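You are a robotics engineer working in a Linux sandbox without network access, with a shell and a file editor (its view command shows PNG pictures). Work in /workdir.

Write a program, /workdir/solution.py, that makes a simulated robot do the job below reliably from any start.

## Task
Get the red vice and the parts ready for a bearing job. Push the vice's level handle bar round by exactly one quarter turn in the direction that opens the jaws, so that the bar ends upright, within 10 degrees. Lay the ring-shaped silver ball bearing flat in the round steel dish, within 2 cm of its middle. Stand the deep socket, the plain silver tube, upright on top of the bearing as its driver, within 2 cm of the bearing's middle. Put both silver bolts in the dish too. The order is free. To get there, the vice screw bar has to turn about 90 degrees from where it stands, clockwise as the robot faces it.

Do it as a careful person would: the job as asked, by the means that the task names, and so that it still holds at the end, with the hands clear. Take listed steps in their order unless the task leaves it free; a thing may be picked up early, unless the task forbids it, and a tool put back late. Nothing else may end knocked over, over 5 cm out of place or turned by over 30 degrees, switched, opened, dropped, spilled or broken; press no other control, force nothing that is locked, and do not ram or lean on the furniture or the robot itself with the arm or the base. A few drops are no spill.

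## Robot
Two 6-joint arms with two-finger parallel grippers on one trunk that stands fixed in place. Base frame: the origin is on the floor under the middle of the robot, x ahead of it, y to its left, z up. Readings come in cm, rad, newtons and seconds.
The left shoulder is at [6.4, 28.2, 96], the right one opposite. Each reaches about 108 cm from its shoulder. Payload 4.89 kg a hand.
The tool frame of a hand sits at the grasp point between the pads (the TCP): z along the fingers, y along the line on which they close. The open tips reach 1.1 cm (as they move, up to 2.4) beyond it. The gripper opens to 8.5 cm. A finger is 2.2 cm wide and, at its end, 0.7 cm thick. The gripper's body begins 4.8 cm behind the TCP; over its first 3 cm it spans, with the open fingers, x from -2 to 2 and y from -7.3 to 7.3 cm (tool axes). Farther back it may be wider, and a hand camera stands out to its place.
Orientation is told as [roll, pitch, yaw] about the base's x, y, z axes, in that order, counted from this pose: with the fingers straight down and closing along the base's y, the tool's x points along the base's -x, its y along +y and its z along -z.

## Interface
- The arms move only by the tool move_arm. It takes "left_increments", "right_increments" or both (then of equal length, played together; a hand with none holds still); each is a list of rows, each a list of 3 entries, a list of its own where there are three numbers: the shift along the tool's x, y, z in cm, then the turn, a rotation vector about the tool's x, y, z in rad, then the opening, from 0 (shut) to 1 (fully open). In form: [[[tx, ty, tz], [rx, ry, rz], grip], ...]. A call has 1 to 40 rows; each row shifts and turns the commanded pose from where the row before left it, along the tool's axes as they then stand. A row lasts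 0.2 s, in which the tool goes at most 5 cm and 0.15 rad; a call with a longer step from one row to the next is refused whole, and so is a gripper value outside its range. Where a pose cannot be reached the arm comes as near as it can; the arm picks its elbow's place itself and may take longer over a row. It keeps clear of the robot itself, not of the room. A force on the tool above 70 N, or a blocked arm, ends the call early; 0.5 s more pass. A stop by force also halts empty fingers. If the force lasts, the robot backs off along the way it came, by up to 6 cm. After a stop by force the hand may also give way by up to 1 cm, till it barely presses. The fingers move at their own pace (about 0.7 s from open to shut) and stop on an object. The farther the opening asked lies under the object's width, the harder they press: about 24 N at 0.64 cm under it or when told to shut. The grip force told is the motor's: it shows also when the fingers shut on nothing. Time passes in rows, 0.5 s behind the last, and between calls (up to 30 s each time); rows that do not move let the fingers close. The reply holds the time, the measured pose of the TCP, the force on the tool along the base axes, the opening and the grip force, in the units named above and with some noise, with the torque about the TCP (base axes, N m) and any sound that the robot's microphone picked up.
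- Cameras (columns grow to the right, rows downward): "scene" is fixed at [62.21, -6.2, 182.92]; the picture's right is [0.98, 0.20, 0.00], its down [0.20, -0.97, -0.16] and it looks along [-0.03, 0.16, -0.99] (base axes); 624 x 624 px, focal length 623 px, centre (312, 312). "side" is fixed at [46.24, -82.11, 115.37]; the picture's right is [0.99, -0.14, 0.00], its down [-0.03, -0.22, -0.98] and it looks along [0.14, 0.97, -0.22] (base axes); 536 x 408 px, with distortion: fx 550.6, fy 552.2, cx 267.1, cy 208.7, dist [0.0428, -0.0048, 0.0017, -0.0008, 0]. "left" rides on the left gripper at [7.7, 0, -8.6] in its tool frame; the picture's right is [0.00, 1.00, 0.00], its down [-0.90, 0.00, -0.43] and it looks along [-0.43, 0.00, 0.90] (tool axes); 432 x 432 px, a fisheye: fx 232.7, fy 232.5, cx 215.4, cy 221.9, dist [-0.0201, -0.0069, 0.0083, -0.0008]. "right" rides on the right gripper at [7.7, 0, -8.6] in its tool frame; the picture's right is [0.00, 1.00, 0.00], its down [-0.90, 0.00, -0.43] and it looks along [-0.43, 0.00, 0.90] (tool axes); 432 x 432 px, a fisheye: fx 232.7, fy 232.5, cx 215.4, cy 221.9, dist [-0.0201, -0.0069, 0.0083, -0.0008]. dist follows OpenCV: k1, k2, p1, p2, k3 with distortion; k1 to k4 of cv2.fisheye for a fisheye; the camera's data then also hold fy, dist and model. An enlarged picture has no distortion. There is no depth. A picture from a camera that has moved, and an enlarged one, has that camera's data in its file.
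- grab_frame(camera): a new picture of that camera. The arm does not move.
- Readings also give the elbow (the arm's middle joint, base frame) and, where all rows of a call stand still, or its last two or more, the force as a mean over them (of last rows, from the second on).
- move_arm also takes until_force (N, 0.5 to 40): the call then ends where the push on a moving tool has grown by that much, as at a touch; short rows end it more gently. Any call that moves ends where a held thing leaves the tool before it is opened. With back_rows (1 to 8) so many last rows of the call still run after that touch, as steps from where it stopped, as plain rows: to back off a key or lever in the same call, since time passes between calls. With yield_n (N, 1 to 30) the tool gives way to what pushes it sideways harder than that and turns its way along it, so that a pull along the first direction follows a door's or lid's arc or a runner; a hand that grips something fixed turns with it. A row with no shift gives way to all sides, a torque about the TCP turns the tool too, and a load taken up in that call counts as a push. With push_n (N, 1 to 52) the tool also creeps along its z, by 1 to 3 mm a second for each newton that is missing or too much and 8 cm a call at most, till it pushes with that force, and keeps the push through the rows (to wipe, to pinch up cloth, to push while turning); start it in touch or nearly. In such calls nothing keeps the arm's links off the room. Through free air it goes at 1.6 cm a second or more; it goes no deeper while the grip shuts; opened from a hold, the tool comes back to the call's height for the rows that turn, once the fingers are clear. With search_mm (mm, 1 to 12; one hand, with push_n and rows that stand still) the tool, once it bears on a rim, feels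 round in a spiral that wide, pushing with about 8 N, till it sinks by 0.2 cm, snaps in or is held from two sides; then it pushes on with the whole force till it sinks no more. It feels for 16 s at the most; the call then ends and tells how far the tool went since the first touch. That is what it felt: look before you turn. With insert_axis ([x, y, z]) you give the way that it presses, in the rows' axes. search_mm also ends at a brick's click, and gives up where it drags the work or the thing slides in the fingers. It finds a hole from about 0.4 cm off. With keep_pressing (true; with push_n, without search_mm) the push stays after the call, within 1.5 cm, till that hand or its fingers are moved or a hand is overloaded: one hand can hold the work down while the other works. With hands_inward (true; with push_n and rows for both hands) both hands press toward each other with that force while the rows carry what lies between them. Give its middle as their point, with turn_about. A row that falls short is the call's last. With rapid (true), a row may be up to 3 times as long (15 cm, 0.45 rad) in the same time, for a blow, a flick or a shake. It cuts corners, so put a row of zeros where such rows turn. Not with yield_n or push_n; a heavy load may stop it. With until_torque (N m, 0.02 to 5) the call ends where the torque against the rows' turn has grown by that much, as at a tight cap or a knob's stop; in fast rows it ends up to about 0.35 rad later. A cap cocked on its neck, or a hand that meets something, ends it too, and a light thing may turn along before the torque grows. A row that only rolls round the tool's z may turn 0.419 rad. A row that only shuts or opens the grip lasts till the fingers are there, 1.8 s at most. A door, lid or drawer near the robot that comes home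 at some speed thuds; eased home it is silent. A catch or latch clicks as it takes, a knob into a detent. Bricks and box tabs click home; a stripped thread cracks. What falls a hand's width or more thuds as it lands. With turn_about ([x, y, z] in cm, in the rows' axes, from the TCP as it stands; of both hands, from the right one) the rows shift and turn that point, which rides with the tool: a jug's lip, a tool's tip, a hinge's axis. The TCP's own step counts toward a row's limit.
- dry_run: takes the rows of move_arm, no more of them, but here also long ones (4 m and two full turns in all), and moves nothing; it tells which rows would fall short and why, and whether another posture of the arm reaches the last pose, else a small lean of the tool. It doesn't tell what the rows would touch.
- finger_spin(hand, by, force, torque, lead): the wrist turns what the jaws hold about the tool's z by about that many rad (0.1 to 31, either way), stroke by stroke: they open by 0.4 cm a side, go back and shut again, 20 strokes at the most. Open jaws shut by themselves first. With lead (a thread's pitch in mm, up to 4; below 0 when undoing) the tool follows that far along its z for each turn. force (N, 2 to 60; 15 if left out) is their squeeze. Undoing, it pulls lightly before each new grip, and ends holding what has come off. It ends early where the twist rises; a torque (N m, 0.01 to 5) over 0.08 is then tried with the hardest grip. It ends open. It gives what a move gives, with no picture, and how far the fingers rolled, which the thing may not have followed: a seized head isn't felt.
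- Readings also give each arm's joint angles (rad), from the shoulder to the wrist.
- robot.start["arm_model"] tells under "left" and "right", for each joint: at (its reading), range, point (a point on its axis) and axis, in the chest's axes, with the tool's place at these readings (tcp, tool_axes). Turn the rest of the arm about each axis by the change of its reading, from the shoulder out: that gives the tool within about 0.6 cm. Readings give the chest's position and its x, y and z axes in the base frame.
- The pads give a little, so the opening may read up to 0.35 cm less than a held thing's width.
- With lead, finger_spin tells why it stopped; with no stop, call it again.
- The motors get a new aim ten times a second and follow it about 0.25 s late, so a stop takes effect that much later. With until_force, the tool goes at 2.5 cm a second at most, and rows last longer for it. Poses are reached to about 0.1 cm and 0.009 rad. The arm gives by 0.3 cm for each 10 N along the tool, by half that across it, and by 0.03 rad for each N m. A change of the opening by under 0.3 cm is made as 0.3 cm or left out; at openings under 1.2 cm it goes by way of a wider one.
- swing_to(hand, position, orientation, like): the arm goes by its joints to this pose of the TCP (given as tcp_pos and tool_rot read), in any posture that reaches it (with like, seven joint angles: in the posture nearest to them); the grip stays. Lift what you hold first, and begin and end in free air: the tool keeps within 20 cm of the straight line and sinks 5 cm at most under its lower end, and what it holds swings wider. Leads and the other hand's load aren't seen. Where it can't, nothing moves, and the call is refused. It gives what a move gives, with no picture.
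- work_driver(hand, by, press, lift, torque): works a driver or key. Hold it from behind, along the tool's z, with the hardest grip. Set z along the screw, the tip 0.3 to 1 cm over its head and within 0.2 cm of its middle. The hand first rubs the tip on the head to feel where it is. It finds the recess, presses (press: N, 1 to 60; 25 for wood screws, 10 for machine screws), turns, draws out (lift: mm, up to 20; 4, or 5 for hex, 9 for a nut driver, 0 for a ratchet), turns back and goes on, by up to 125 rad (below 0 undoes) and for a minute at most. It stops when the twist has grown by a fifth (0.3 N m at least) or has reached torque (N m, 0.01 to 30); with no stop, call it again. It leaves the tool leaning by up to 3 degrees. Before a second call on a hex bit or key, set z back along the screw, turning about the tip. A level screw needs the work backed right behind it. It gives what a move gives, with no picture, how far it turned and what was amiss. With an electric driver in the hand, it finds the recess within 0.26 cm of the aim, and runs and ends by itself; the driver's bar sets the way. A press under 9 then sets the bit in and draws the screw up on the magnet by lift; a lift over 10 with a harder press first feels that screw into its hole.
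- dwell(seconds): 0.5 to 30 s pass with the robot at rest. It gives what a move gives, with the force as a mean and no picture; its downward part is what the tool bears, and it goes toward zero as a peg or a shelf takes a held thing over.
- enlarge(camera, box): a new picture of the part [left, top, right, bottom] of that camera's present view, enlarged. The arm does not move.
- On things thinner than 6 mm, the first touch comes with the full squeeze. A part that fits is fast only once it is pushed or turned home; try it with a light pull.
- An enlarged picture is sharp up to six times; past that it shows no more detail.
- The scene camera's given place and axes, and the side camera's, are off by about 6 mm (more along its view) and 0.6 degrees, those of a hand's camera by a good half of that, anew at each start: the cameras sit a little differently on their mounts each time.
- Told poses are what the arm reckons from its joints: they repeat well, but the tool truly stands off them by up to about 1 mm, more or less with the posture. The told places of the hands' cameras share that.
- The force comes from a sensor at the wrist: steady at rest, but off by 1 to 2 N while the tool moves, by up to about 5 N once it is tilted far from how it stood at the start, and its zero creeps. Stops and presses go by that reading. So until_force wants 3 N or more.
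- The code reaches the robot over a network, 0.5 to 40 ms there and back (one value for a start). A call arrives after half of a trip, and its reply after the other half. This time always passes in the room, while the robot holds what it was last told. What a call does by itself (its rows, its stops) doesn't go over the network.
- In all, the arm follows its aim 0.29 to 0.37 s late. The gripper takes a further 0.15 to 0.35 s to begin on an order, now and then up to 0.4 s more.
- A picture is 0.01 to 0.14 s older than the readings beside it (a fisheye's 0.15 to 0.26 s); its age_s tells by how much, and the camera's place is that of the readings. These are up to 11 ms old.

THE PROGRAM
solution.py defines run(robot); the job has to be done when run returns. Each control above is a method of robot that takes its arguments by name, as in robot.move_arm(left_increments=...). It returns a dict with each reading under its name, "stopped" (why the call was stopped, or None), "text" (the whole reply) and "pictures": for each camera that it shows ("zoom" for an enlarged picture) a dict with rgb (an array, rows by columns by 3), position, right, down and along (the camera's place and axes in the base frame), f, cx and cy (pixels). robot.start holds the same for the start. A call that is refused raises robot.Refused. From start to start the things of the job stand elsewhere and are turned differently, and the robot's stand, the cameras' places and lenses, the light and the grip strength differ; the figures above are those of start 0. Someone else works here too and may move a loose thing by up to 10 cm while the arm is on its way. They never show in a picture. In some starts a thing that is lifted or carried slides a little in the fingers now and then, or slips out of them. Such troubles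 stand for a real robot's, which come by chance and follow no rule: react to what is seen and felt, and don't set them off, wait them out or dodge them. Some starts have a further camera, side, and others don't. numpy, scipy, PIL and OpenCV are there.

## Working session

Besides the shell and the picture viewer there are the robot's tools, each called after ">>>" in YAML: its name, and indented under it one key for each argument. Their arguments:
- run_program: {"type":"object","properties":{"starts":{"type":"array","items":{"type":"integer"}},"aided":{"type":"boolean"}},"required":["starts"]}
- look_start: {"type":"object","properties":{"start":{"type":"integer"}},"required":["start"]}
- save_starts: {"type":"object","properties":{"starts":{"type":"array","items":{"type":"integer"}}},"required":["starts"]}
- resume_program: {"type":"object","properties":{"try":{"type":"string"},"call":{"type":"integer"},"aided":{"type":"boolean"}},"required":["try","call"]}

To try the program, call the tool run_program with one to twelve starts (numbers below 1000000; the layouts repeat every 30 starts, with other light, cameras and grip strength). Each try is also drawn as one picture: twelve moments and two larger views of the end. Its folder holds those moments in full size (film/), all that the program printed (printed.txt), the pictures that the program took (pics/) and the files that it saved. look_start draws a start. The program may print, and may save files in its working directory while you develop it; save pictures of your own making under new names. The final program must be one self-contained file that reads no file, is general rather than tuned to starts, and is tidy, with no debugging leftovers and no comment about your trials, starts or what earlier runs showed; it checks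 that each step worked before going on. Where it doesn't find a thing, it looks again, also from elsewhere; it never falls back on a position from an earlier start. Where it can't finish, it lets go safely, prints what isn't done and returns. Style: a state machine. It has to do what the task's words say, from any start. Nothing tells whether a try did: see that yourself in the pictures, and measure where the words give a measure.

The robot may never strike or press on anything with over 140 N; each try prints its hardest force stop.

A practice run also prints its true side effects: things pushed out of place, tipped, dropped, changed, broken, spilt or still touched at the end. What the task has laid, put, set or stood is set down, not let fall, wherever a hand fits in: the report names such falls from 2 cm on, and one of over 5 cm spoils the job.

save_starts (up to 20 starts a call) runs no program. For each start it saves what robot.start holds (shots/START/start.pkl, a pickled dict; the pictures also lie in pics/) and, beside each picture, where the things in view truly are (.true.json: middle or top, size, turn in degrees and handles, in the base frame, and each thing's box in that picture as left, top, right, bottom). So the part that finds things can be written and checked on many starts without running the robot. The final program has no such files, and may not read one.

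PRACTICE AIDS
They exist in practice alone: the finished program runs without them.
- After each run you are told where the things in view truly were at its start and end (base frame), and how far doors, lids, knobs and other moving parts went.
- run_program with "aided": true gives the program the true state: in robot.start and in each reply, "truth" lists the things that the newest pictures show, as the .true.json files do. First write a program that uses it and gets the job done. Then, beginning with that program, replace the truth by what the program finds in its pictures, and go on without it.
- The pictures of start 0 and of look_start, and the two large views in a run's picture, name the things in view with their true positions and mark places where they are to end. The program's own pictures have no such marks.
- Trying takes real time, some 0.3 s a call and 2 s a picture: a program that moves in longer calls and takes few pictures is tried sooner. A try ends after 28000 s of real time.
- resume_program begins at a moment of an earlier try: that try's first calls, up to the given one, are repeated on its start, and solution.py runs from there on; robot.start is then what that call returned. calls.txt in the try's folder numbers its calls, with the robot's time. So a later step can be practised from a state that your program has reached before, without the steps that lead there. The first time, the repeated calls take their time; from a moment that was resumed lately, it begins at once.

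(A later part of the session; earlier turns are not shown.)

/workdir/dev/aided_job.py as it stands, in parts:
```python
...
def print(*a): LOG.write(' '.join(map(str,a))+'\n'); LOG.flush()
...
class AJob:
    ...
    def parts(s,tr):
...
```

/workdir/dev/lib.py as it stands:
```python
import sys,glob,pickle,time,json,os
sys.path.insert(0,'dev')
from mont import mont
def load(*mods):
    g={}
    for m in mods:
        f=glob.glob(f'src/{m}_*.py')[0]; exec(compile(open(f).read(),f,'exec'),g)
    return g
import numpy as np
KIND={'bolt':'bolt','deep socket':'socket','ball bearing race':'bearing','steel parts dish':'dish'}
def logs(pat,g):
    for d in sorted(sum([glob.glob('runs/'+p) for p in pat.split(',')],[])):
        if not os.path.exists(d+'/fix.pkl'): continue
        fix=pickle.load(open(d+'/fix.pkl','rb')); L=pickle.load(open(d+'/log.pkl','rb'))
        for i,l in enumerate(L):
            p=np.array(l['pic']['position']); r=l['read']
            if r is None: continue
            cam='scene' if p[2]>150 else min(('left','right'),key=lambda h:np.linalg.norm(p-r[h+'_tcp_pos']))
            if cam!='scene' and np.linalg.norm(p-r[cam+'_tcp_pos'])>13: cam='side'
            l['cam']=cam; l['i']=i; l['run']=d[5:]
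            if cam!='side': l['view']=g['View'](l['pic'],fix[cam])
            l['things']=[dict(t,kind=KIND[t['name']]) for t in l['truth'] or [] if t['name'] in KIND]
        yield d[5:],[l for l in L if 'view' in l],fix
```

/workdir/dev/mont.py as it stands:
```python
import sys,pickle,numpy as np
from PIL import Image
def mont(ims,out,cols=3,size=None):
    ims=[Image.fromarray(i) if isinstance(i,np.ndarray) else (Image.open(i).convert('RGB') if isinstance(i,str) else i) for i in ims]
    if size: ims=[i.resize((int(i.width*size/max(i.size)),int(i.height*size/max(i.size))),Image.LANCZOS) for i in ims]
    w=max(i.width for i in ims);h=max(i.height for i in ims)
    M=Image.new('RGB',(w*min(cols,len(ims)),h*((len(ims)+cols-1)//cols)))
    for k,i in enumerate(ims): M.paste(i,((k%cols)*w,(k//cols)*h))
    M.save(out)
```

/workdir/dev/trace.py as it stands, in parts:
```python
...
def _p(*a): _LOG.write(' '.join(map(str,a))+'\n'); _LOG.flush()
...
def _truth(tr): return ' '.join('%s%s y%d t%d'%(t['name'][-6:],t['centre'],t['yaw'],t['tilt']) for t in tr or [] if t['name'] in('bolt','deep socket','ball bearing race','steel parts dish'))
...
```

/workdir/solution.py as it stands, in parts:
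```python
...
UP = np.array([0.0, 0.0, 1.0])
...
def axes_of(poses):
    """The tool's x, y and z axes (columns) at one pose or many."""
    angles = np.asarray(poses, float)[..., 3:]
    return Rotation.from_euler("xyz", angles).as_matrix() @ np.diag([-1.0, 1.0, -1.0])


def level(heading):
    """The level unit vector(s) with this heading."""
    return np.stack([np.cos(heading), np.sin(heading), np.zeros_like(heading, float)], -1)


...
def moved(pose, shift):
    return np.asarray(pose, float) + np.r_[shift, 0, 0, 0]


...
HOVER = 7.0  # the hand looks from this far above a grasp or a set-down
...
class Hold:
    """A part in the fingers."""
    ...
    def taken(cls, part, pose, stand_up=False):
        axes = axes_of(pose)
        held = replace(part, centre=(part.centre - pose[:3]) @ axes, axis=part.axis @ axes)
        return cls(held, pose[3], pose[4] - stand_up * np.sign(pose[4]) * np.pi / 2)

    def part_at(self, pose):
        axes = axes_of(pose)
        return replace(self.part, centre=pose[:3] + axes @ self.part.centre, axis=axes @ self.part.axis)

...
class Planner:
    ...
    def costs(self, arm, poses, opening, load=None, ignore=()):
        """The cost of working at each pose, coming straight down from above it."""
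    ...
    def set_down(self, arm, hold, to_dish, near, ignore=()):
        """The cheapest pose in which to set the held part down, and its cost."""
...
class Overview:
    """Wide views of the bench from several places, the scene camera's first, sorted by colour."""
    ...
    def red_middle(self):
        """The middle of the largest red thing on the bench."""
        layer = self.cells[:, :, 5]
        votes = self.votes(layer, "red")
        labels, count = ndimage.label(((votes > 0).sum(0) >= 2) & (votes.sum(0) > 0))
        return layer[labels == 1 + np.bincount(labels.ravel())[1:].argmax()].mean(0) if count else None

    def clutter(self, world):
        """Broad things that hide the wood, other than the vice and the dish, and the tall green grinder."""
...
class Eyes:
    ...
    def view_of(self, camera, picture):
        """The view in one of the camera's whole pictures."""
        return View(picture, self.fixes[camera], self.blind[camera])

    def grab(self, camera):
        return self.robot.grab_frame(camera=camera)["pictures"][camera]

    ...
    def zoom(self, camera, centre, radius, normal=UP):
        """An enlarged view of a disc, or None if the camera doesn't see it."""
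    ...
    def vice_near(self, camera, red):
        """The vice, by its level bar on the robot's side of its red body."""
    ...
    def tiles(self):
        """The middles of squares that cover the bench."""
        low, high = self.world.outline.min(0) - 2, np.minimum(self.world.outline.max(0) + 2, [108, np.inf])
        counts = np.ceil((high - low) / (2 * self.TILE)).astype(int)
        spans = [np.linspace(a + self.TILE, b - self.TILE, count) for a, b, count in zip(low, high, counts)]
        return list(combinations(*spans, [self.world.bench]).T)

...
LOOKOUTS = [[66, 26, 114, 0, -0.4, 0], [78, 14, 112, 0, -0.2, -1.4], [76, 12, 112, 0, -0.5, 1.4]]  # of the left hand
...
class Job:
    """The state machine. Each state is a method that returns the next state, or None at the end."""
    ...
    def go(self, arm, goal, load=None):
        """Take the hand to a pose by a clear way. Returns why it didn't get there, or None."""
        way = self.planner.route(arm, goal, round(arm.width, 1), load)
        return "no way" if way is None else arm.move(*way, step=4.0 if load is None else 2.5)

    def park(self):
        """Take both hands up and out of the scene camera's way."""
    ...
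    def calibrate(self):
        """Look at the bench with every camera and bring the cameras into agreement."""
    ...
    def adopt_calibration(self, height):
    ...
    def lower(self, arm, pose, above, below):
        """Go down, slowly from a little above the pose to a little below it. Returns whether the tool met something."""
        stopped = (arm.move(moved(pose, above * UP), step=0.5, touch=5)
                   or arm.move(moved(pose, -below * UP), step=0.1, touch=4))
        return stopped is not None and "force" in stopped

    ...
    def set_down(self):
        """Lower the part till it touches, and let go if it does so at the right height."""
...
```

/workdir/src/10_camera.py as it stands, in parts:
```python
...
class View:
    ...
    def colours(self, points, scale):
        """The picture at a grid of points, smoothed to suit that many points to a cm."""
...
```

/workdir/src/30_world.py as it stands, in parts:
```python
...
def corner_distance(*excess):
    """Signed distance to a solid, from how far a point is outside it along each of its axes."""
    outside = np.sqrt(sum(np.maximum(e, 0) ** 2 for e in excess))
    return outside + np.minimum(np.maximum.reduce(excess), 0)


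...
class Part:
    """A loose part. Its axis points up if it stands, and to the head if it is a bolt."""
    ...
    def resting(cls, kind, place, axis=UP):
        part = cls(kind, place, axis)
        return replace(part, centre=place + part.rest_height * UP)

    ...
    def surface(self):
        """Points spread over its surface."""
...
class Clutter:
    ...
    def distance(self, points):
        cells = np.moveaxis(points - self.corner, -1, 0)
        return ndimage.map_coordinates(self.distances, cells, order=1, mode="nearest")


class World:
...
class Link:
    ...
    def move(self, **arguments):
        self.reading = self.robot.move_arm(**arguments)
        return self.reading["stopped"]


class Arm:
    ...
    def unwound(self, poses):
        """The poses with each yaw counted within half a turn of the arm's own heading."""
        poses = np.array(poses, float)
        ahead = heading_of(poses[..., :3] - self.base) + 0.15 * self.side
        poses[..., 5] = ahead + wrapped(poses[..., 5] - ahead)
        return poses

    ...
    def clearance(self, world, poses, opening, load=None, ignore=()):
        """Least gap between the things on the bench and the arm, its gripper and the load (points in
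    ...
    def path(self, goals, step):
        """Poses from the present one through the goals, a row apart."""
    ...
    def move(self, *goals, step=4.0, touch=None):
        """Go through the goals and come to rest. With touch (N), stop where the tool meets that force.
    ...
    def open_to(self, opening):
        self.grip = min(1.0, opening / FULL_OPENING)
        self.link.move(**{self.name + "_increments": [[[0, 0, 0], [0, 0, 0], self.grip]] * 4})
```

```bash
cd /workdir; grep -v "^      pic" runs/009_start11/log.txt | cut -c1-200 | head -120
```

```text
calibrate>find_vice [45 cpu 12] bench 80.31 marks 3465
find_vice>survey [45 cpu 14] vice[54.89, 11.94, 84.91] h0.0 a0.0 s0.60 dish [85.31, 15.79, 80.31]
survey>feel_bench [45 cpu 27] dish[85.31, 15.79] bolt[62.1, -22.76, 81.16] h176 s0.59 socket~[61.55, -9.43, 81.56] h90 s0.44 bearing[92.72, -6.93, 80.91] h0 s0.72 bolt[90.32, 0.96, 81.16] h-130 s0.46
    stop left stopped in row 21 (left hand): TOUCH; the commanded pose now lies on t err [0.08, 0.03, 1.19] w 0.0 F [0.0, 0.4, 1.2]
feel_bench>find_vice [90 cpu 29] bench 80.01 marks 3415
find_vice>turn_bar [97 cpu 30] vice[54.82, 11.97, 84.61] h0.0 a0.0 s0.56 dish [85.36, 15.84, 80.01]
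turn_bar>turn_bar [124 cpu 31] 
turn_bar>survey [131 cpu 33] 
survey>choose [134 cpu 39] dish[85.36, 15.84] bolt[62.05, -22.86, 80.86] h174 s0.67 socket~[61.5, -9.43, 81.26] h90 s0.37 bearing[92.67, -6.93, 80.61] h0 s0.74 bolt[90.37, 0.96, 80.86] h-130 s0.48
choose>approach [134 cpu 54] left bolt[62.05, -22.86, 80.86] h174 s0.67 DISH [61.51, -22.81, 82.86, 0.0, -0.26, -0.1] open 2.7 -> [87.92, 14.44, 84.33, -0.21, -0.26, 1.25] cost 1.9
approach>grasp [164 cpu 55] bolt[62.2, -22.66, 80.86] h176 s0.39 | truth g race[92.5, -6.8, 80.6] y53 t0 s dish[85.2, 15.8, 82.1] y-127 t0 socket[89.9, -22.7, 83.0] y-130 t0 bolt[90.3, 0.9, 80.9] y47 
grasp>carry [174 cpu 55] w 1.01
    stop left stopped in row 7 (left hand): the held thing left the tool; the comman err [-20.5, -28.9, -1.19] w 0.0 F [0.6, -1.0, 0.0]
carry>recover [179 cpu 55] 
recover>survey [181 cpu 55] 
survey>choose [186 cpu 60] dish[85.36, 15.84] socket~[61.5, -9.43, 81.26] h90 s0.37 bearing[92.67, -6.93, 80.61] h0 s0.74 bolt[90.37, 0.96, 80.86] h-130 s0.49 bolt[65.55, -17.53, 80.86] h-177 s0.60
choose>approach [186 cpu 65] right bolt[90.37, 0.96, 80.86] h-130 s0.49 DISH [90.03, 0.55, 82.86, 0.0, -0.26, 0.87] open 2.7 -> [87.48, 13.76, 84.42, -0.31, -0.26, 1.25] cost 2.1
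approach>grasp [204 cpu 66] bolt[90.27, 0.91, 80.86] h-130 s0.34 | truth g race[92.5, -6.8, 80.6] y53 t0 s dish[85.2, 15.8, 82.1] y-127 t0 socket[89.9, -22.7, 83.0] y-130 t0 bolt[90.3, 0.9, 80.9] y47 
grasp>carry [213 cpu 66] w 0.97
carry>aim [216 cpu 66] 
aim>set_down [216 cpu 66] bolt[90.27, 0.91, 80.86] h-130 s0.34 | truth g race[92.5, -6.8, 80.6] y53 t0 s dish[85.2, 15.8, 82.1] y-127 t0 socket[89.9, -22.7, 83.0] y-130 t0 bolt[88.3, 14.0, 86.0] y66 t
    stop right stopped in row 18 (right hand): TOUCH; the commanded pose now lies on  err [-0.02, -0.06, 0.72] w 0.97 F [0.1, -0.4, 1.0]
set_down>survey [228 cpu 66] 
survey>choose [234 cpu 70] dish[85.36, 15.84] bolt[88.36, 13.84, 82.26] h-113 s0.49 socket~[61.5, -9.43, 81.26] h90 s0.37 bearing[92.67, -6.93, 80.61] h0 s0.74 bolt[65.55, -17.53, 80.86] h-177 s0.60
choose>approach [234 cpu 87] left bolt[65.55, -17.53, 80.86] h-177 s0.60 DISH [65.01, -17.56, 82.86, 0.0, -0.26, 0.05] open 2.7 -> [82.47, 16.24, 84.33, 0.21, -0.26, 1.25] cost 1.9
approach>grasp [263 cpu 87] bolt[65.75, -17.28, 80.86] h-177 s0.31 | truth g race[92.5, -6.8, 80.6] y53 t0 s dish[85.2, 15.8, 82.1] y-127 t0 socket[89.9, -22.7, 83.0] y-130 t0 bolt[88.4, 13.7, 82.3] y
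grasp>carry [272 cpu 87] w 0.97
carry>aim [278 cpu 87] 
aim>set_down [278 cpu 87] bolt[65.75, -17.28, 80.86] h-177 s0.31 | truth g race[92.5, -6.8, 80.6] y53 t0 s dish[85.2, 15.8, 82.1] y-127 t0 socket[89.9, -22.7, 83.0] y-130 t0 bolt[88.4, 13.7, 82.3] y65
    stop left stopped in row 17 (left hand): TOUCH; the commanded pose now lies on t err [-0.01, -0.08, 0.83] w 0.97 F [0.7, 0.6, 0.4]
set_down>survey [290 cpu 87] 
    REACH left hand out of reach, approached as far as the arm can: row 4 (row 4: joint 3 at its end (1 is at the shoulder); short by 2.8 cm and 0.0 rad)
    stop left fell short err [-0.11, -0.02, -10.34] w 1.88 F [0.5, 0.9, 1.3]
survey>choose [296 cpu 90] dish[85.36, 15.84] bolt[88.36, 13.79, 82.26] h-113 s0.48 bolt[82.11, 16.89, 82.26] h-106 s0.47 socket~[61.5, -9.48, 81.26] h90 s0.38 bearing[92.67, -6.93, 80.61] h0 s0.74
choose>approach [296 cpu 90] right bearing[92.67, -6.93, 80.61] h0 s0.74 DISH [91.97, -6.23, 82.72, 0.0, 0.44, 2.36] open 5.7 -> [84.37, 15.84, 84.12, 0.0, 0.44, 3.14] cost 3.5
approach>grasp [306 cpu 90] bearing[92.57, -6.98, 80.61] h0 s0.66 | truth g race[92.5, -6.8, 80.6] y53 t0 s dish[85.2, 15.8, 82.1] y-127 t0 socket[89.9, -22.7, 83.0] y-130 t0 bolt[88.4, 13.7, 82.3] y6
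grasp>carry [316 cpu 90] w 3.95
carry>aim [320 cpu 90] 
aim>set_down [320 cpu 91] bearing[92.57, -6.98, 80.61] h0 s0.66 | truth g race[85.3, 15.8, 85.4] y102 t2 s dish[85.2, 15.8, 82.1] y-127 t0 socket[89.9, -22.7, 83.0] y-130 t0 bolt[88.4, 13.7, 82.3] y65
    stop right stopped in row 14 (right hand): TOUCH; the commanded pose now lies on  err [0.04, -0.02, 1.1] w 3.91 F [0.0, -0.6, 0.5]
set_down>survey [331 cpu 91] 
survey>choose [338 cpu 93] dish[85.36, 15.84] bearing[85.31, 15.64, 82.01] h0 s0.76 bolt[82.11, 16.89, 82.26] h-103 s0.51 bolt[88.36, 13.79, 82.26] h-113 s0.51 socket~[61.5, -9.43, 81.26] h90 s0.36
choose>approach [338 cpu 94] right socket~[61.5, -9.43, 81.26] h90 s0.36 bench [61.5, -11.42, 82.81, 0.0, -0.61, 1.57] open 4.2 -> [70.42, -12.43, 84.99, 0.0, 0.96, 1.57] cost 0.4
approach>choose [348 cpu 94] socket~[61.5, -9.43, 81.26] h90 s0.36 | truth g race[85.2, 15.6, 82.0] y102 t0 s dish[85.2, 15.8, 82.1] y-127 t0 socket[89.9, -22.7, 83.0] y-130 t0 bolt[88.4, 13.7, 82.3] 
choose>approach [348 cpu 94] right socket~[63.25, -10.23, 81.26] h180 s0.34 bench [65.58, -10.23, 82.69, 0.0, 0.79, 0.0] open 4.2 -> [68.99, -9.99, 85.34, 0.0, -0.79, -0.0] cost 0.2
approach>choose [356 cpu 94] socket~[63.25, -10.23, 81.26] h180 s0.34 | truth g race[85.2, 15.6, 82.0] y102 t0 s dish[85.2, 15.8, 82.1] y-127 t0 socket[89.9, -22.7, 83.0] y-130 t0 bolt[88.4, 13.7, 82.
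choose>approach [356 cpu 95] right socket~[61.85, -10.03, 81.26] h-90 s0.41 bench [61.85, -12.02, 82.81, 0.0, -0.61, 1.57] open 4.2 -> [70.42, -12.43, 84.99, 0.0, 0.96, 1.57] cost 0.4
approach>grasp [365 cpu 95] socket~[61.35, -10.33, 81.26] h-90 s0.33 | truth g race[85.2, 15.6, 82.0] y102 t0 s dish[85.2, 15.8, 82.1] y-127 t0 socket[89.9, -22.7, 83.0] y-130 t0 bolt[88.4, 13.7, 82.3
grasp>survey [376 cpu 95] w 4.20
survey>choose [381 cpu 97] dish[85.36, 15.84] bearing[85.31, 15.64, 82.01] h0 s0.76 bolt[82.11, 16.89, 82.26] h-103 s0.51 bolt[88.36, 13.79, 82.26] h-113 s0.51 socket~[61.5, -9.43, 81.26] h90 s0.38
choose>approach [381 cpu 98] right socket~[61.5, -9.43, 81.26] h90 s0.38 bench [61.5, -11.76, 82.69, 0.0, 0.79, -1.57] open 4.2 -> [69.19, -11.27, 85.34, 0.0, -0.79, -0.52] cost 0.6
approach>grasp [391 cpu 98] socket~[61.55, -9.68, 81.26] h90 s0.40 | truth g race[85.2, 15.6, 82.0] y102 t0 s dish[85.2, 15.8, 82.1] y-127 t0 socket[89.9, -22.7, 83.0] y-130 t0 bolt[88.4, 13.7, 82.3] 
grasp>survey [402 cpu 98] w 4.20
survey>choose [408 cpu 100] dish[85.36, 15.84] bearing[85.31, 15.64, 82.01] h0 s0.76 bolt[82.11, 16.89, 82.26] h-103 s0.51 bolt[88.36, 13.79, 82.26] h-113 s0.50 socket~[61.5, -9.43, 81.26] h90 s0.37
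choose>approach [408 cpu 101] right socket~[61.5, -9.43, 81.26] h90 s0.37 bench [61.5, -11.42, 82.81, 0.0, -0.61, 1.57] open 4.2 -> [70.42, -12.43, 84.99, 0.0, 0.96, 1.57] cost 6.4
approach>choose [417 cpu 101] socket~[61.5, -9.43, 81.26] h90 s0.37 | truth g race[85.2, 15.6, 82.0] y102 t0 s dish[85.2, 15.8, 82.1] y-127 t0 socket[89.9, -22.7, 83.0] y-130 t0 bolt[88.4, 13.7, 82.3]
choose>approach [417 cpu 101] right socket~[63.3, -10.23, 81.26] h180 s0.35 bench [65.63, -10.23, 82.69, 0.0, 0.79, 0.0] open 4.2 -> [68.99, -9.99, 85.34, 0.0, -0.79, -0.0] cost 0.2
approach>choose [426 cpu 102] socket~[63.3, -10.23, 81.26] h180 s0.35 | truth g race[85.2, 15.6, 82.0] y102 t0 s dish[85.2, 15.8, 82.1] y-127 t0 socket[89.9, -22.7, 83.0] y-130 t0 bolt[88.4, 13.7, 82.
choose>approach [426 cpu 102] right socket~[61.8, -10.08, 81.26] h-90 s0.40 bench [61.8, -12.07, 82.81, 0.0, -0.61, 1.57] open 4.2 -> [70.42, -12.43, 84.99, 0.0, 0.96, 1.57] cost 6.4
approach>grasp [434 cpu 102] socket~[61.35, -9.78, 81.26] h-90 s0.32 | truth g race[85.2, 15.6, 82.0] y102 t0 s dish[85.2, 15.8, 82.1] y-127 t0 socket[89.9, -22.7, 83.0] y-130 t0 bolt[88.4, 13.7, 82.3
grasp>survey [446 cpu 102] w 4.16
survey>choose [451 cpu 105] dish[85.36, 15.84] bearing[85.31, 15.64, 82.01] h0 s0.75 bolt[82.11, 16.89, 82.26] h-103 s0.51 bolt[88.36, 13.79, 82.26] h-113 s0.50 socket~[61.5, -9.43, 81.26] h90 s0.36
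choose>approach [451 cpu 105] right socket~[61.5, -9.43, 81.26] h90 s0.36 bench [61.5, -11.76, 82.69, 0.0, 0.79, -1.57] open 4.2 -> [69.19, -11.27, 85.34, 0.0, -0.79, -0.52] cost 6.6
approach>grasp [461 cpu 106] socket~[61.5, -9.68, 81.26] h93 s0.35 | truth g race[85.2, 15.6, 82.0] y102 t0 s dish[85.2, 15.8, 82.1] y-127 t0 socket[89.9, -22.7, 83.0] y-130 t0 bolt[88.4, 13.7, 82.3] 
grasp>survey [473 cpu 106] w 4.24
survey>choose [478 cpu 108] dish[85.36, 15.84] bearing[85.31, 15.64, 82.01] h0 s0.76 bolt[88.36, 13.84, 82.26] h-113 s0.51 bolt[82.11, 16.94, 82.26] h-103 s0.50 socket~[61.5, -9.43, 81.26] h90 s0.37
choose>approach [478 cpu 108] right socket~[61.5, -9.43, 81.26] h90 s0.37 bench [61.5, -11.42, 82.81, 0.0, -0.61, 1.57] open 4.2 -> [70.42, -12.43, 84.99, 0.0, 0.96, 1.57] cost 12.4
approach>grasp [487 cpu 108] socket~[61.3, -9.73, 81.26] h90 s0.33 | truth g race[85.2, 15.6, 82.0] y102 t0 s dish[85.2, 15.8, 82.1] y-127 t0 socket[89.9, -22.7, 83.0] y-130 t0 bolt[88.4, 13.7, 82.3] 
grasp>survey [498 cpu 108] w 4.16
survey>choose [503 cpu 110] dish[85.36, 15.84] bearing[85.31, 15.64, 82.01] h0 s0.76 bolt[82.11, 16.94, 82.26] h-103 s0.51 bolt[88.36, 13.79, 82.26] h-113 s0.51 socket~[61.5, -9.43, 81.26] h90 s0.38
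choose>approach [503 cpu 110] right socket~[61.5, -9.43, 81.26] h90 s0.38 bench [61.5, -11.76, 82.69, 0.0, 0.79, -1.57] open 4.2 -> [69.19, -11.27, 85.34, 0.0, -0.79, -0.52] cost 12.6
approach>grasp [512 cpu 111] socket~[61.6, -10.33, 81.26] h90 s0.36 | truth g race[85.2, 15.6, 82.0] y102 t0 s dish[85.2, 15.8, 82.1] y-127 t0 socket[89.9, -22.7, 83.0] y-130 t0 bolt[88.4, 13.7, 82.3]
grasp>survey [524 cpu 111] w 4.20
survey>choose [529 cpu 113] dish[85.36, 15.84] bearing[85.31, 15.64, 82.01] h0 s0.76 bolt[88.36, 13.79, 82.26] h-113 s0.51 bolt[82.11, 16.89, 82.26] h-103 s0.51 socket~[61.5, -9.43, 81.26] h90 s0.38
choose>approach [529 cpu 113] right socket~[61.5, -9.43, 81.26] h90 s0.38 bench [61.5, -11.42, 82.81, 0.0, -0.61, 1.57] open 4.2 -> [70.42, -12.43, 84.99, 0.0, 0.96, 1.57] cost 18.4
approach>choose [538 cpu 113] socket~[61.5, -9.43, 81.26] h90 s0.38 | truth g race[85.2, 15.6, 82.0] y102 t0 s dish[85.2, 15.8, 82.1] y-127 t0 socket[89.9, -22.7, 83.0] y-130 t0 bolt[88.4, 13.7, 82.3]
choose>approach [538 cpu 114] right socket~[63.25, -10.23, 81.26] h180 s0.35 bench [65.58, -10.23, 82.69, 0.0, 0.79, 0.0] open 4.2 -> [68.99, -9.99, 85.34, 0.0, -0.79, -0.0] cost 0.2
approach>choose [547 cpu 114] socket~[63.25, -10.23, 81.26] h180 s0.35 | truth g race[85.2, 15.6, 82.0] y102 t0 s dish[85.2, 15.8, 82.1] y-127 t0 socket[89.9, -22.7, 83.0] y-130 t0 bolt[88.4, 13.7, 82
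choose>approach [547 cpu 114] right socket~[61.85, -10.08, 81.26] h-90 s0.40 bench [61.85, -12.07, 82.81, 0.0, -0.61, 1.57] open 4.2 -> [70.42, -12.43, 84.99, 0.0, 0.96, 1.57] cost 18.4
approach>grasp [555 cpu 114] socket~[61.35, -10.38, 81.26] h-90 s0.32 | truth g race[85.2, 15.6, 82.0] y102 t0 s dish[85.2, 15.8, 82.1] y-127 t0 socket[89.9, -22.7, 83.0] y-130 t0 bolt[88.4, 13.7, 82.
grasp>survey [567 cpu 114] w 4.24
survey>choose [572 cpu 117] dish[85.36, 15.84] bearing[85.31, 15.64, 82.01] h0 s0.76 bolt[82.11, 16.89, 82.26] h-103 s0.52 bolt[88.36, 13.79, 82.26] h-113 s0.50 socket~[61.5, -9.43, 81.26] h90 s0.37
choose>approach [572 cpu 117] right socket~[61.5, -9.43, 81.26] h90 s0.37 bench [61.5, -11.76, 82.69, 0.0, 0.79, -1.57] open 4.2 -> [69.19, -11.27, 85.34, 0.0, -0.79, -0.52] cost 18.6
approach>grasp [582 cpu 117] socket~[61.55, -10.23, 81.26] h90 s0.34 | truth g race[85.2, 15.6, 82.0] y102 t0 s dish[85.2, 15.8, 82.1] y-127 t0 socket[89.9, -22.7, 83.0] y-130 t0 bolt[88.4, 13.7, 82.3
grasp>survey [593 cpu 117] w 4.24
survey>choose [599 cpu 119] dish[85.36, 15.84] bearing[85.31, 15.64, 82.01] h0 s0.76 bolt[82.11, 16.94, 82.26] h-103 s0.50 bolt[88.36, 13.79, 82.26] h-113 s0.50 socket~[61.5, -9.43, 81.26] h90 s0.37
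choose>approach [599 cpu 120] right socket~[61.5, -9.43, 81.26] h90 s0.37 bench [61.5, -11.42, 82.81, 0.0, -0.61, 1.57] open 4.2 -> [70.42, -12.43, 84.99, 0.0, 0.96, 1.57] cost 24.4
approach>grasp [608 cpu 120] socket~[61.3, -9.68, 81.26] h90 s0.33 | truth g race[85.2, 15.6, 82.0] y102 t0 s dish[85.2, 15.8, 82.1] y-127 t0 socket[89.9, -22.7, 83.0] y-130 t0 bolt[88.4, 13.7, 82.3] 
grasp>survey [620 cpu 120] w 4.20
survey>choose [625 cpu 123] dish[85.36, 15.84] bearing[85.31, 15.64, 82.01] h0 s0.77 bolt[82.11, 16.89, 82.26] h-103 s0.51 bolt[88.36, 13.79, 82.26] h-113 s0.50 socket~[61.5, -9.43, 81.26] h90 s0.36
choose>approach [625 cpu 123] right socket~[61.5, -9.43, 81.26] h90 s0.36 bench [61.5, -11.76, 82.69, 0.0, 0.79, -1.57] open 4.2 -> [69.19, -11.27, 85.34, 0.0, -0.79, -0.52] cost 24.6
approach>grasp [634 cpu 123] socket~[61.55, -10.33, 81.26] h90 s0.35 | truth g race[85.2, 15.6, 82.0] y102 t0 s dish[85.2, 15.8, 82.1] y-127 t0 socket[89.9, -22.7, 83.0] y-130 t0 bolt[88.4, 13.7, 82.3
grasp>survey [646 cpu 123] w 4.24
survey>choose [652 cpu 125] dish[85.36, 15.84] bearing[85.31, 15.64, 82.01] h0 s0.76 bolt[82.11, 16.94, 82.26] h-103 s0.51 bolt[88.36, 13.79, 82.26] h-113 s0.51 socket~[61.5, -9.43, 81.26] h90 s0.36
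choose>approach [652 cpu 126] right socket~[61.5, -9.43, 81.26] h90 s0.36 bench [61.5, -11.42, 82.81, 0.0, -0.61, 1.57] open 4.2 -> [70.42, -12.43, 84.99, 0.0, 0.96, 1.57] cost 30.4
approach>grasp [661 cpu 126] socket~[61.3, -9.78, 81.26] h90 s0.33 | truth g race[85.2, 15.6, 82.0] y102 t0 s dish[85.2, 15.8, 82.1] y-127 t0 socket[89.9, -22.7, 83.0] y-130 t0 bolt[88.4, 13.7, 82.3] 
grasp>survey [673 cpu 126] w 4.20
survey>choose [678 cpu 128] dish[85.36, 15.84] bearing[85.31, 15.64, 82.01] h0 s0.76 bolt[82.11, 16.94, 82.26] h-103 s0.51 bolt[88.36, 13.79, 82.26] h-113 s0.50 socket~[61.5, -9.43, 81.26] h90 s0.37
choose>approach [678 cpu 129] left socket~[61.5, -9.43, 81.26] h90 s0.37 bench [61.5, -9.43, 82.61, 0.0, 0.0, -1.57] open 4.2 -> [70.42, -9.99, 82.61, 0.0, 0.0, -0.68] cost 0.4
approach>choose [688 cpu 129] socket~[61.5, -9.43, 81.26] h90 s0.37 | truth g race[85.2, 15.6, 82.0] y102 t0 s dish[85.2, 15.8, 82.1] y-127 t0 socket[89.9, -22.7, 83.0] y-130 t0 bolt[88.4, 13.7, 82.3]
choose>approach [688 cpu 129] right socket~[63.35, -10.48, 81.26] h180 s0.36 bench [65.68, -10.48, 82.69, 0.0, 0.79, -0.0] open 4.2 -> [68.99, -9.99, 85.34, 0.0, -0.79, -0.0] cost 0.2
approach>choose [699 cpu 130] socket~[63.35, -10.48, 81.26] h180 s0.36 | truth g race[85.2, 15.6, 82.0] y102 t0 s dish[85.2, 15.8, 82.1] y-127 t0 socket[89.9, -22.7, 83.0] y-130 t0 bolt[88.4, 13.7, 82
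choose>approach [699 cpu 130] left socket~[61.85, -10.53, 81.26] h-90 s0.39 bench [61.85, -10.53, 82.61, 0.0, 0.0, -1.57] open 4.2 -> [70.42, -9.99, 82.61, 0.0, 0.0, -0.68] cost 0.4
approach>choose [711 cpu 130] socket~[61.85, -10.53, 81.26] h-90 s0.39 | truth g race[85.2, 15.6, 82.0] y102 t0 s dish[85.2, 15.8, 82.1] y-127 t0 socket[89.9, -22.7, 83.0] y-130 t0 bolt[88.4, 13.7, 82
choose>approach [711 cpu 131] right socket~[63.4, -10.58, 81.26] h0 s0.35 bench [65.73, -10.58, 82.69, 0.0, 0.79, -0.0] open 4.2 -> [68.99, -9.99, 85.34, 0.0, -0.79, -0.0] cost 0.2
approach>choose [723 cpu 131] socket~[63.4, -10.58, 81.26] h0 s0.35 | truth g race[85.2, 15.6, 82.0] y102 t0 s dish[85.2, 15.8, 82.1] y-127 t0 socket[89.9, -22.7, 83.0] y-130 t0 bolt[88.4, 13.7, 82.3]
choose>approach [723 cpu 132] left socket~[61.85, -9.98, 81.26] h89 s0.40 bench [61.85, -9.98, 82.61, 0.0, 0.0, -1.57] open 4.2 -> [70.42, -9.99, 82.61, 0.0, 0.0, -0.68] cost 0.4
approach>choose [735 cpu 132] socket~[61.85, -9.98, 81.26] h89 s0.40 | truth g race[85.2, 15.6, 82.0] y102 t0 s dish[85.2, 15.8, 82.1] y-127 t0 socket[89.9, -22.7, 83.0] y-130 t0 bolt[88.4, 13.7, 82.3
choose>approach [735 cpu 133] right socket~[63.35, -10.53, 81.26] h180 s0.37 bench [65.68, -10.53, 82.69, 0.0, 0.79, -0.0] open 4.2 -> [68.99, -9.99, 85.34, 0.0, -0.79, -0.0] cost 0.2
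approach>choose [747 cpu 133] socket~[63.35, -10.53, 81.26] h180 s0.37 | truth g race[85.2, 15.6, 82.0] y102 t0 s dish[85.2, 15.8, 82.1] y-127 t0 socket[89.9, -22.7, 83.0] y-130 t0 bolt[88.4, 13.7, 82
choose>approach [747 cpu 133] left socket~[61.8, -9.93, 81.26] h-90 s0.39 bench [61.8, -9.93, 82.61, 0.0, 0.0, -1.57] open 4.2 -> [70.42, -9.99, 82.61, 0.0, 0.0, -0.68] cost 0.4
approach>choose [758 cpu 134] socket~[61.8, -9.93, 81.26] h-90 s0.39 | truth g race[85.2, 15.6, 82.0] y102 t0 s dish[85.2, 15.8, 82.1] y-127 t0 socket[89.9, -22.7, 83.0] y-130 t0 bolt[88.4, 13.7, 82.3
choose>approach [758 cpu 134] right socket~[63.4, -10.48, 81.26] h0 s0.36 bench [65.73, -10.48, 82.69, 0.0, 0.79, 0.0] open 4.2 -> [68.99, -9.99, 85.34, 0.0, -0.79, -0.0] cost 0.2
approach>choose [770 cpu 135] socket~[63.4, -10.48, 81.26] h0 s0.36 | truth g race[85.2, 15.6, 82.0] y102 t0 s dish[85.2, 15.8, 82.1] y-127 t0 socket[89.9, -22.7, 83.0] y-130 t0 bolt[88.4, 13.7, 82.3]
choose>approach [770 cpu 135] left socket~[61.8, -10.48, 81.26] h89 s0.37 bench [61.8, -10.48, 82.61, 0.0, 0.0, -1.57] open 4.2 -> [70.42, -9.99, 82.61, 0.0, 0.0, -0.68] cost 0.4
approach>choose [782 cpu 136] socket~[61.8, -10.48, 81.26] h89 s0.37 | truth g race[85.2, 15.6, 82.0] y102 t0 s dish[85.2, 15.8, 82.1] y-127 t0 socket[89.9, -22.7, 83.0] y-130 t0 bolt[88.4, 13.7, 82.3
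choose>finish [782 cpu 136] left socket~[61.8, -10.48, 81.26] h89 s0.37 bench [61.8, -10.48, 82.61, 0.0, 0.0, -1.57] open 4.2 -> [70.42, -9.99, 82.61, 0.0, 0.0, -0.68] cost 0.4
finish>None [788 cpu 136] 
```

```bash
cd /workdir; cat > dev/clut.py <<'E'
import sys; sys.path.insert(0,'dev')
from lib import *
import cv2
ims=[]
for r in sys.argv[1:]:
    W=pickle.load(open(f'runs/{r}/world.pkl','rb'))
    corner,D=W['clutter']
    solid=D<0
    H=(solid*(np.arange(D.shape[2])+1)).max(2)
    im=cv2.applyColorMap((H*8).astype(np.uint8),cv2.COLORMAP_TURBO)[...,::-1]
    im=cv2.resize(np.ascontiguousarray(im[::-1,::-1]),None,fx=6,fy=6,interpolation=0)
    g=load('00','10')
    v=g['View'](W['shots'][0][1],W['fixes']['scene'])
    X,Y=np.meshgrid(corner[0]+64.5-(np.arange(im.shape[0])+.5)/6,corner[1]+104.5-(np.arange(im.shape[1])+.5)/6,indexing='ij')
    top=v.colours(np.stack([X,Y,0*X+W['bench']],-1),6).astype(np.uint8)
    ims+=[im,(0.7*top+0.3*im).astype(np.uint8)]
    print(r,corner,H.max())
mont(ims,'/tmp/c.png',2)
E
python dev/clut.py 009_start6 009_start11
```

```text
009_start6 [ 57.4710925  -28.52153848  80.05313376] 25
009_start11 [ 57.44508876 -28.91479183  80.31169696] 30
```

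View /tmp/c.png

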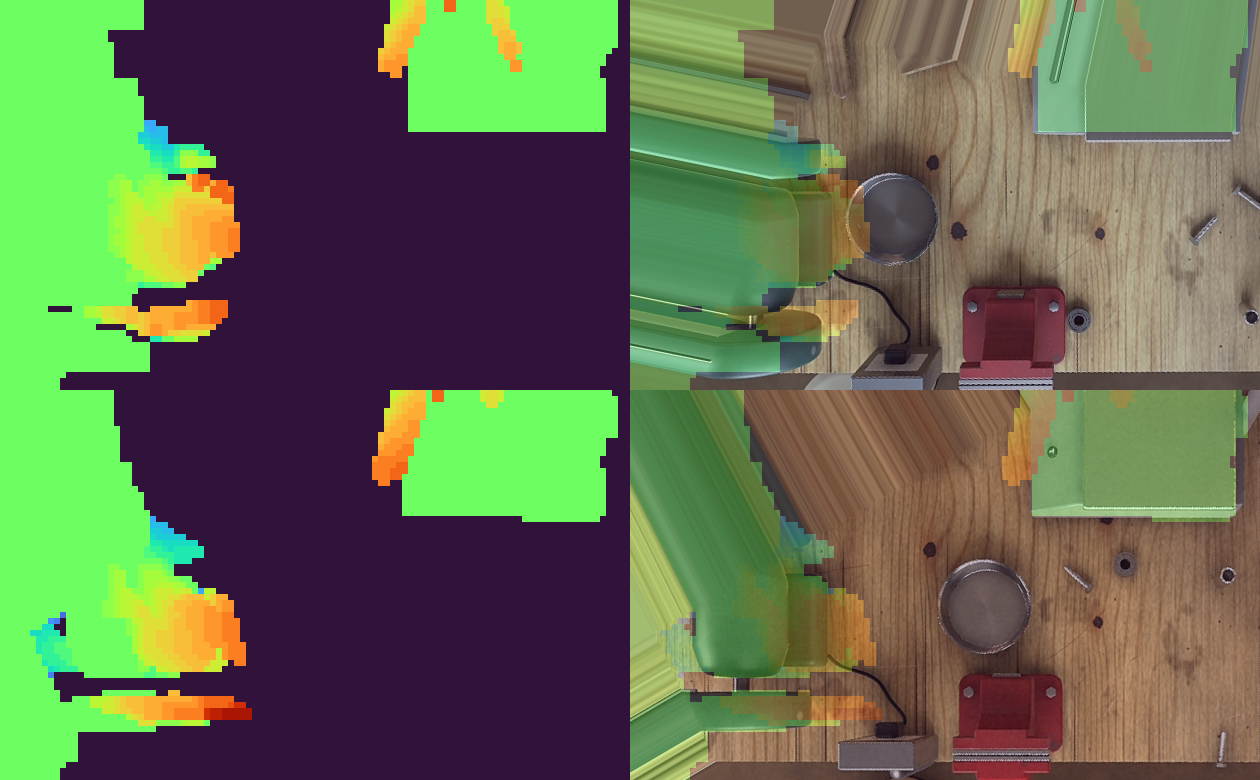

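```bash
cd /workdir; cat > dev/build.sh <<'E'
#!/bin/bash
# dev/build.sh [inject file]
cd /workdir
if [ -n "$1" ]; then python - "$1" <<'P'
import sys,glob
s=''.join(open(f).read() for f in sorted(glob.glob('src/*.py')))+open('dev/trace.py').read().replace('#INJECT',open(sys.argv[1]).read())
open('solution.py','w').write(s)
P
else cat src/*.py dev/trace.py > solution.py; fi
python -c "import ast;ast.parse(open('solution.py').read())" && echo built
E
chmod +x dev/build.sh
python - <<'E'
import re
s=open('src/30_world.py').read()
s=s.replace('''        cells = np.moveaxis(points - self.corner, -1, 0)
        return ndimage.map_coordinates(self.distances, cells, order=1, mode="nearest")
''','''        cells = np.moveaxis(points - self.corner, -1, 0)
        within = ndimage.map_coordinates(self.distances, cells, order=1, mode="nearest")
        return corner_distance(within, cells[2] - self.distances.shape[2] + 1)
''')
open('src/30_world.py','w').write(s)
E
cat > dev/inj_collect.py <<'E'
LOOKOUTS += [[70, 42, 117, 0, -0.4, 0], [80, 40, 117, 0, 0, 0]]
def _true(job,name): 
    return [t for t in job.robot.truth if t['name']==name]
def _collect(self):
    _STATE[0]='calibrate'
    self.calibrate(); w=self.world; w.bench=80.0; self.adopt_calibration(80.0)
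    self.eyes.grab('scene')
    s=_true(self,'deep socket')[0]; d=_true(self,'steel parts dish')[0]
    w.dish=np.r_[d['centre'][:2],80.]
    v=[t for t in self.robot.truth if 'vice' in t['name']]; _p(v)
    ov=Overview([self.eyes.view_of(*shot) for shot in self.shots], self.marks)
    w.vice=self.eyes.vice_near('scene',ov.red_middle())
    w.clutter=ov.clutter(w)
    w.parts=[Part.resting('bolt',np.r_[t['centre'][:2],80.],level(np.radians(t['yaw']+180))) for t in _true(self,'bolt')]
    w.parts+=[Part.resting('bearing',np.r_[t['centre'][:2],80.]) for t in _true(self,'ball bearing race')]
    part=Part.resting('socket',np.r_[s['centre'][:2],80.]); w.parts.append(part)
    arm=self.arms[1]
    # take it at 45 degrees and lay it down
    best=None
    for pitch in (-0.78,0.78):
      for yaw in np.arange(24)*np.pi/12:
        pose=np.array([0,0,0,0,pitch,yaw]); tool=axes_of(pose)[:,2]
        pose[:3]=part.centre+0.5*UP-tool*1.4; pose=arm.unwound(pose[None])[0]
        c=self.planner.costs(arm,pose[None],4.2,ignore=[part])[0]
        if best is None or c<best[0]: best=(c,pose)
    _p(best)
    if not np.isfinite(best[0]): return
    pose=best[1]; arm.open_to(4.2); self.go(arm,moved(pose,HOVER*UP))
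    _STATE[0]='standing'; self.eyes.zoom('right',part.centre,5); self.eyes.zoom('scene',part.centre,4)
    arm.move(pose,step=.5,touch=6); arm.open_to(0); w.parts.remove(part)
    hold=Hold.taken(part,pose,True); arm.move(moved(pose,5*UP),step=1)
    place,c=self.planner.set_down(arm,hold,False,pose); _p(place,c)
    self.go(arm,moved(place,5*UP),hold.part.surface()); self.lower(arm,place,1.2,.9)
    lying=hold.part_at(arm.pose); arm.open_to(4.2); arm.move(moved(arm.pose,HOVER*UP),step=1)
    _STATE[0]='lying'; self.eyes.zoom('right',lying.centre,6.5); _p(_truth(self.robot.truth))
    p=arm.pose; p[:2]=lying.centre[:2]; p[2]=90; p[4]=0; arm.move(p); self.eyes.zoom('right',lying.centre,6.5)
    p[4]=-place[4]; p[:2]=2*lying.centre[:2]-place[:2]; p[2]=93
    if arm.clearance(w,p[None],4.2)[0]>1: arm.move(p); self.eyes.zoom('right',lying.centre,6.5)
    w.parts.append(lying); self.park()
    self.eyes.zoom('scene',lying.centre,9.5)
    _STATE[0]='tiles'
    for t in self.eyes.tiles(): self.eyes.zoom('scene',t+UP,14.7)
    _p(_truth(self.robot.truth))
Job.run=_collect
E
dev/build.sh dev/inj_collect.py
```

```text
built
```

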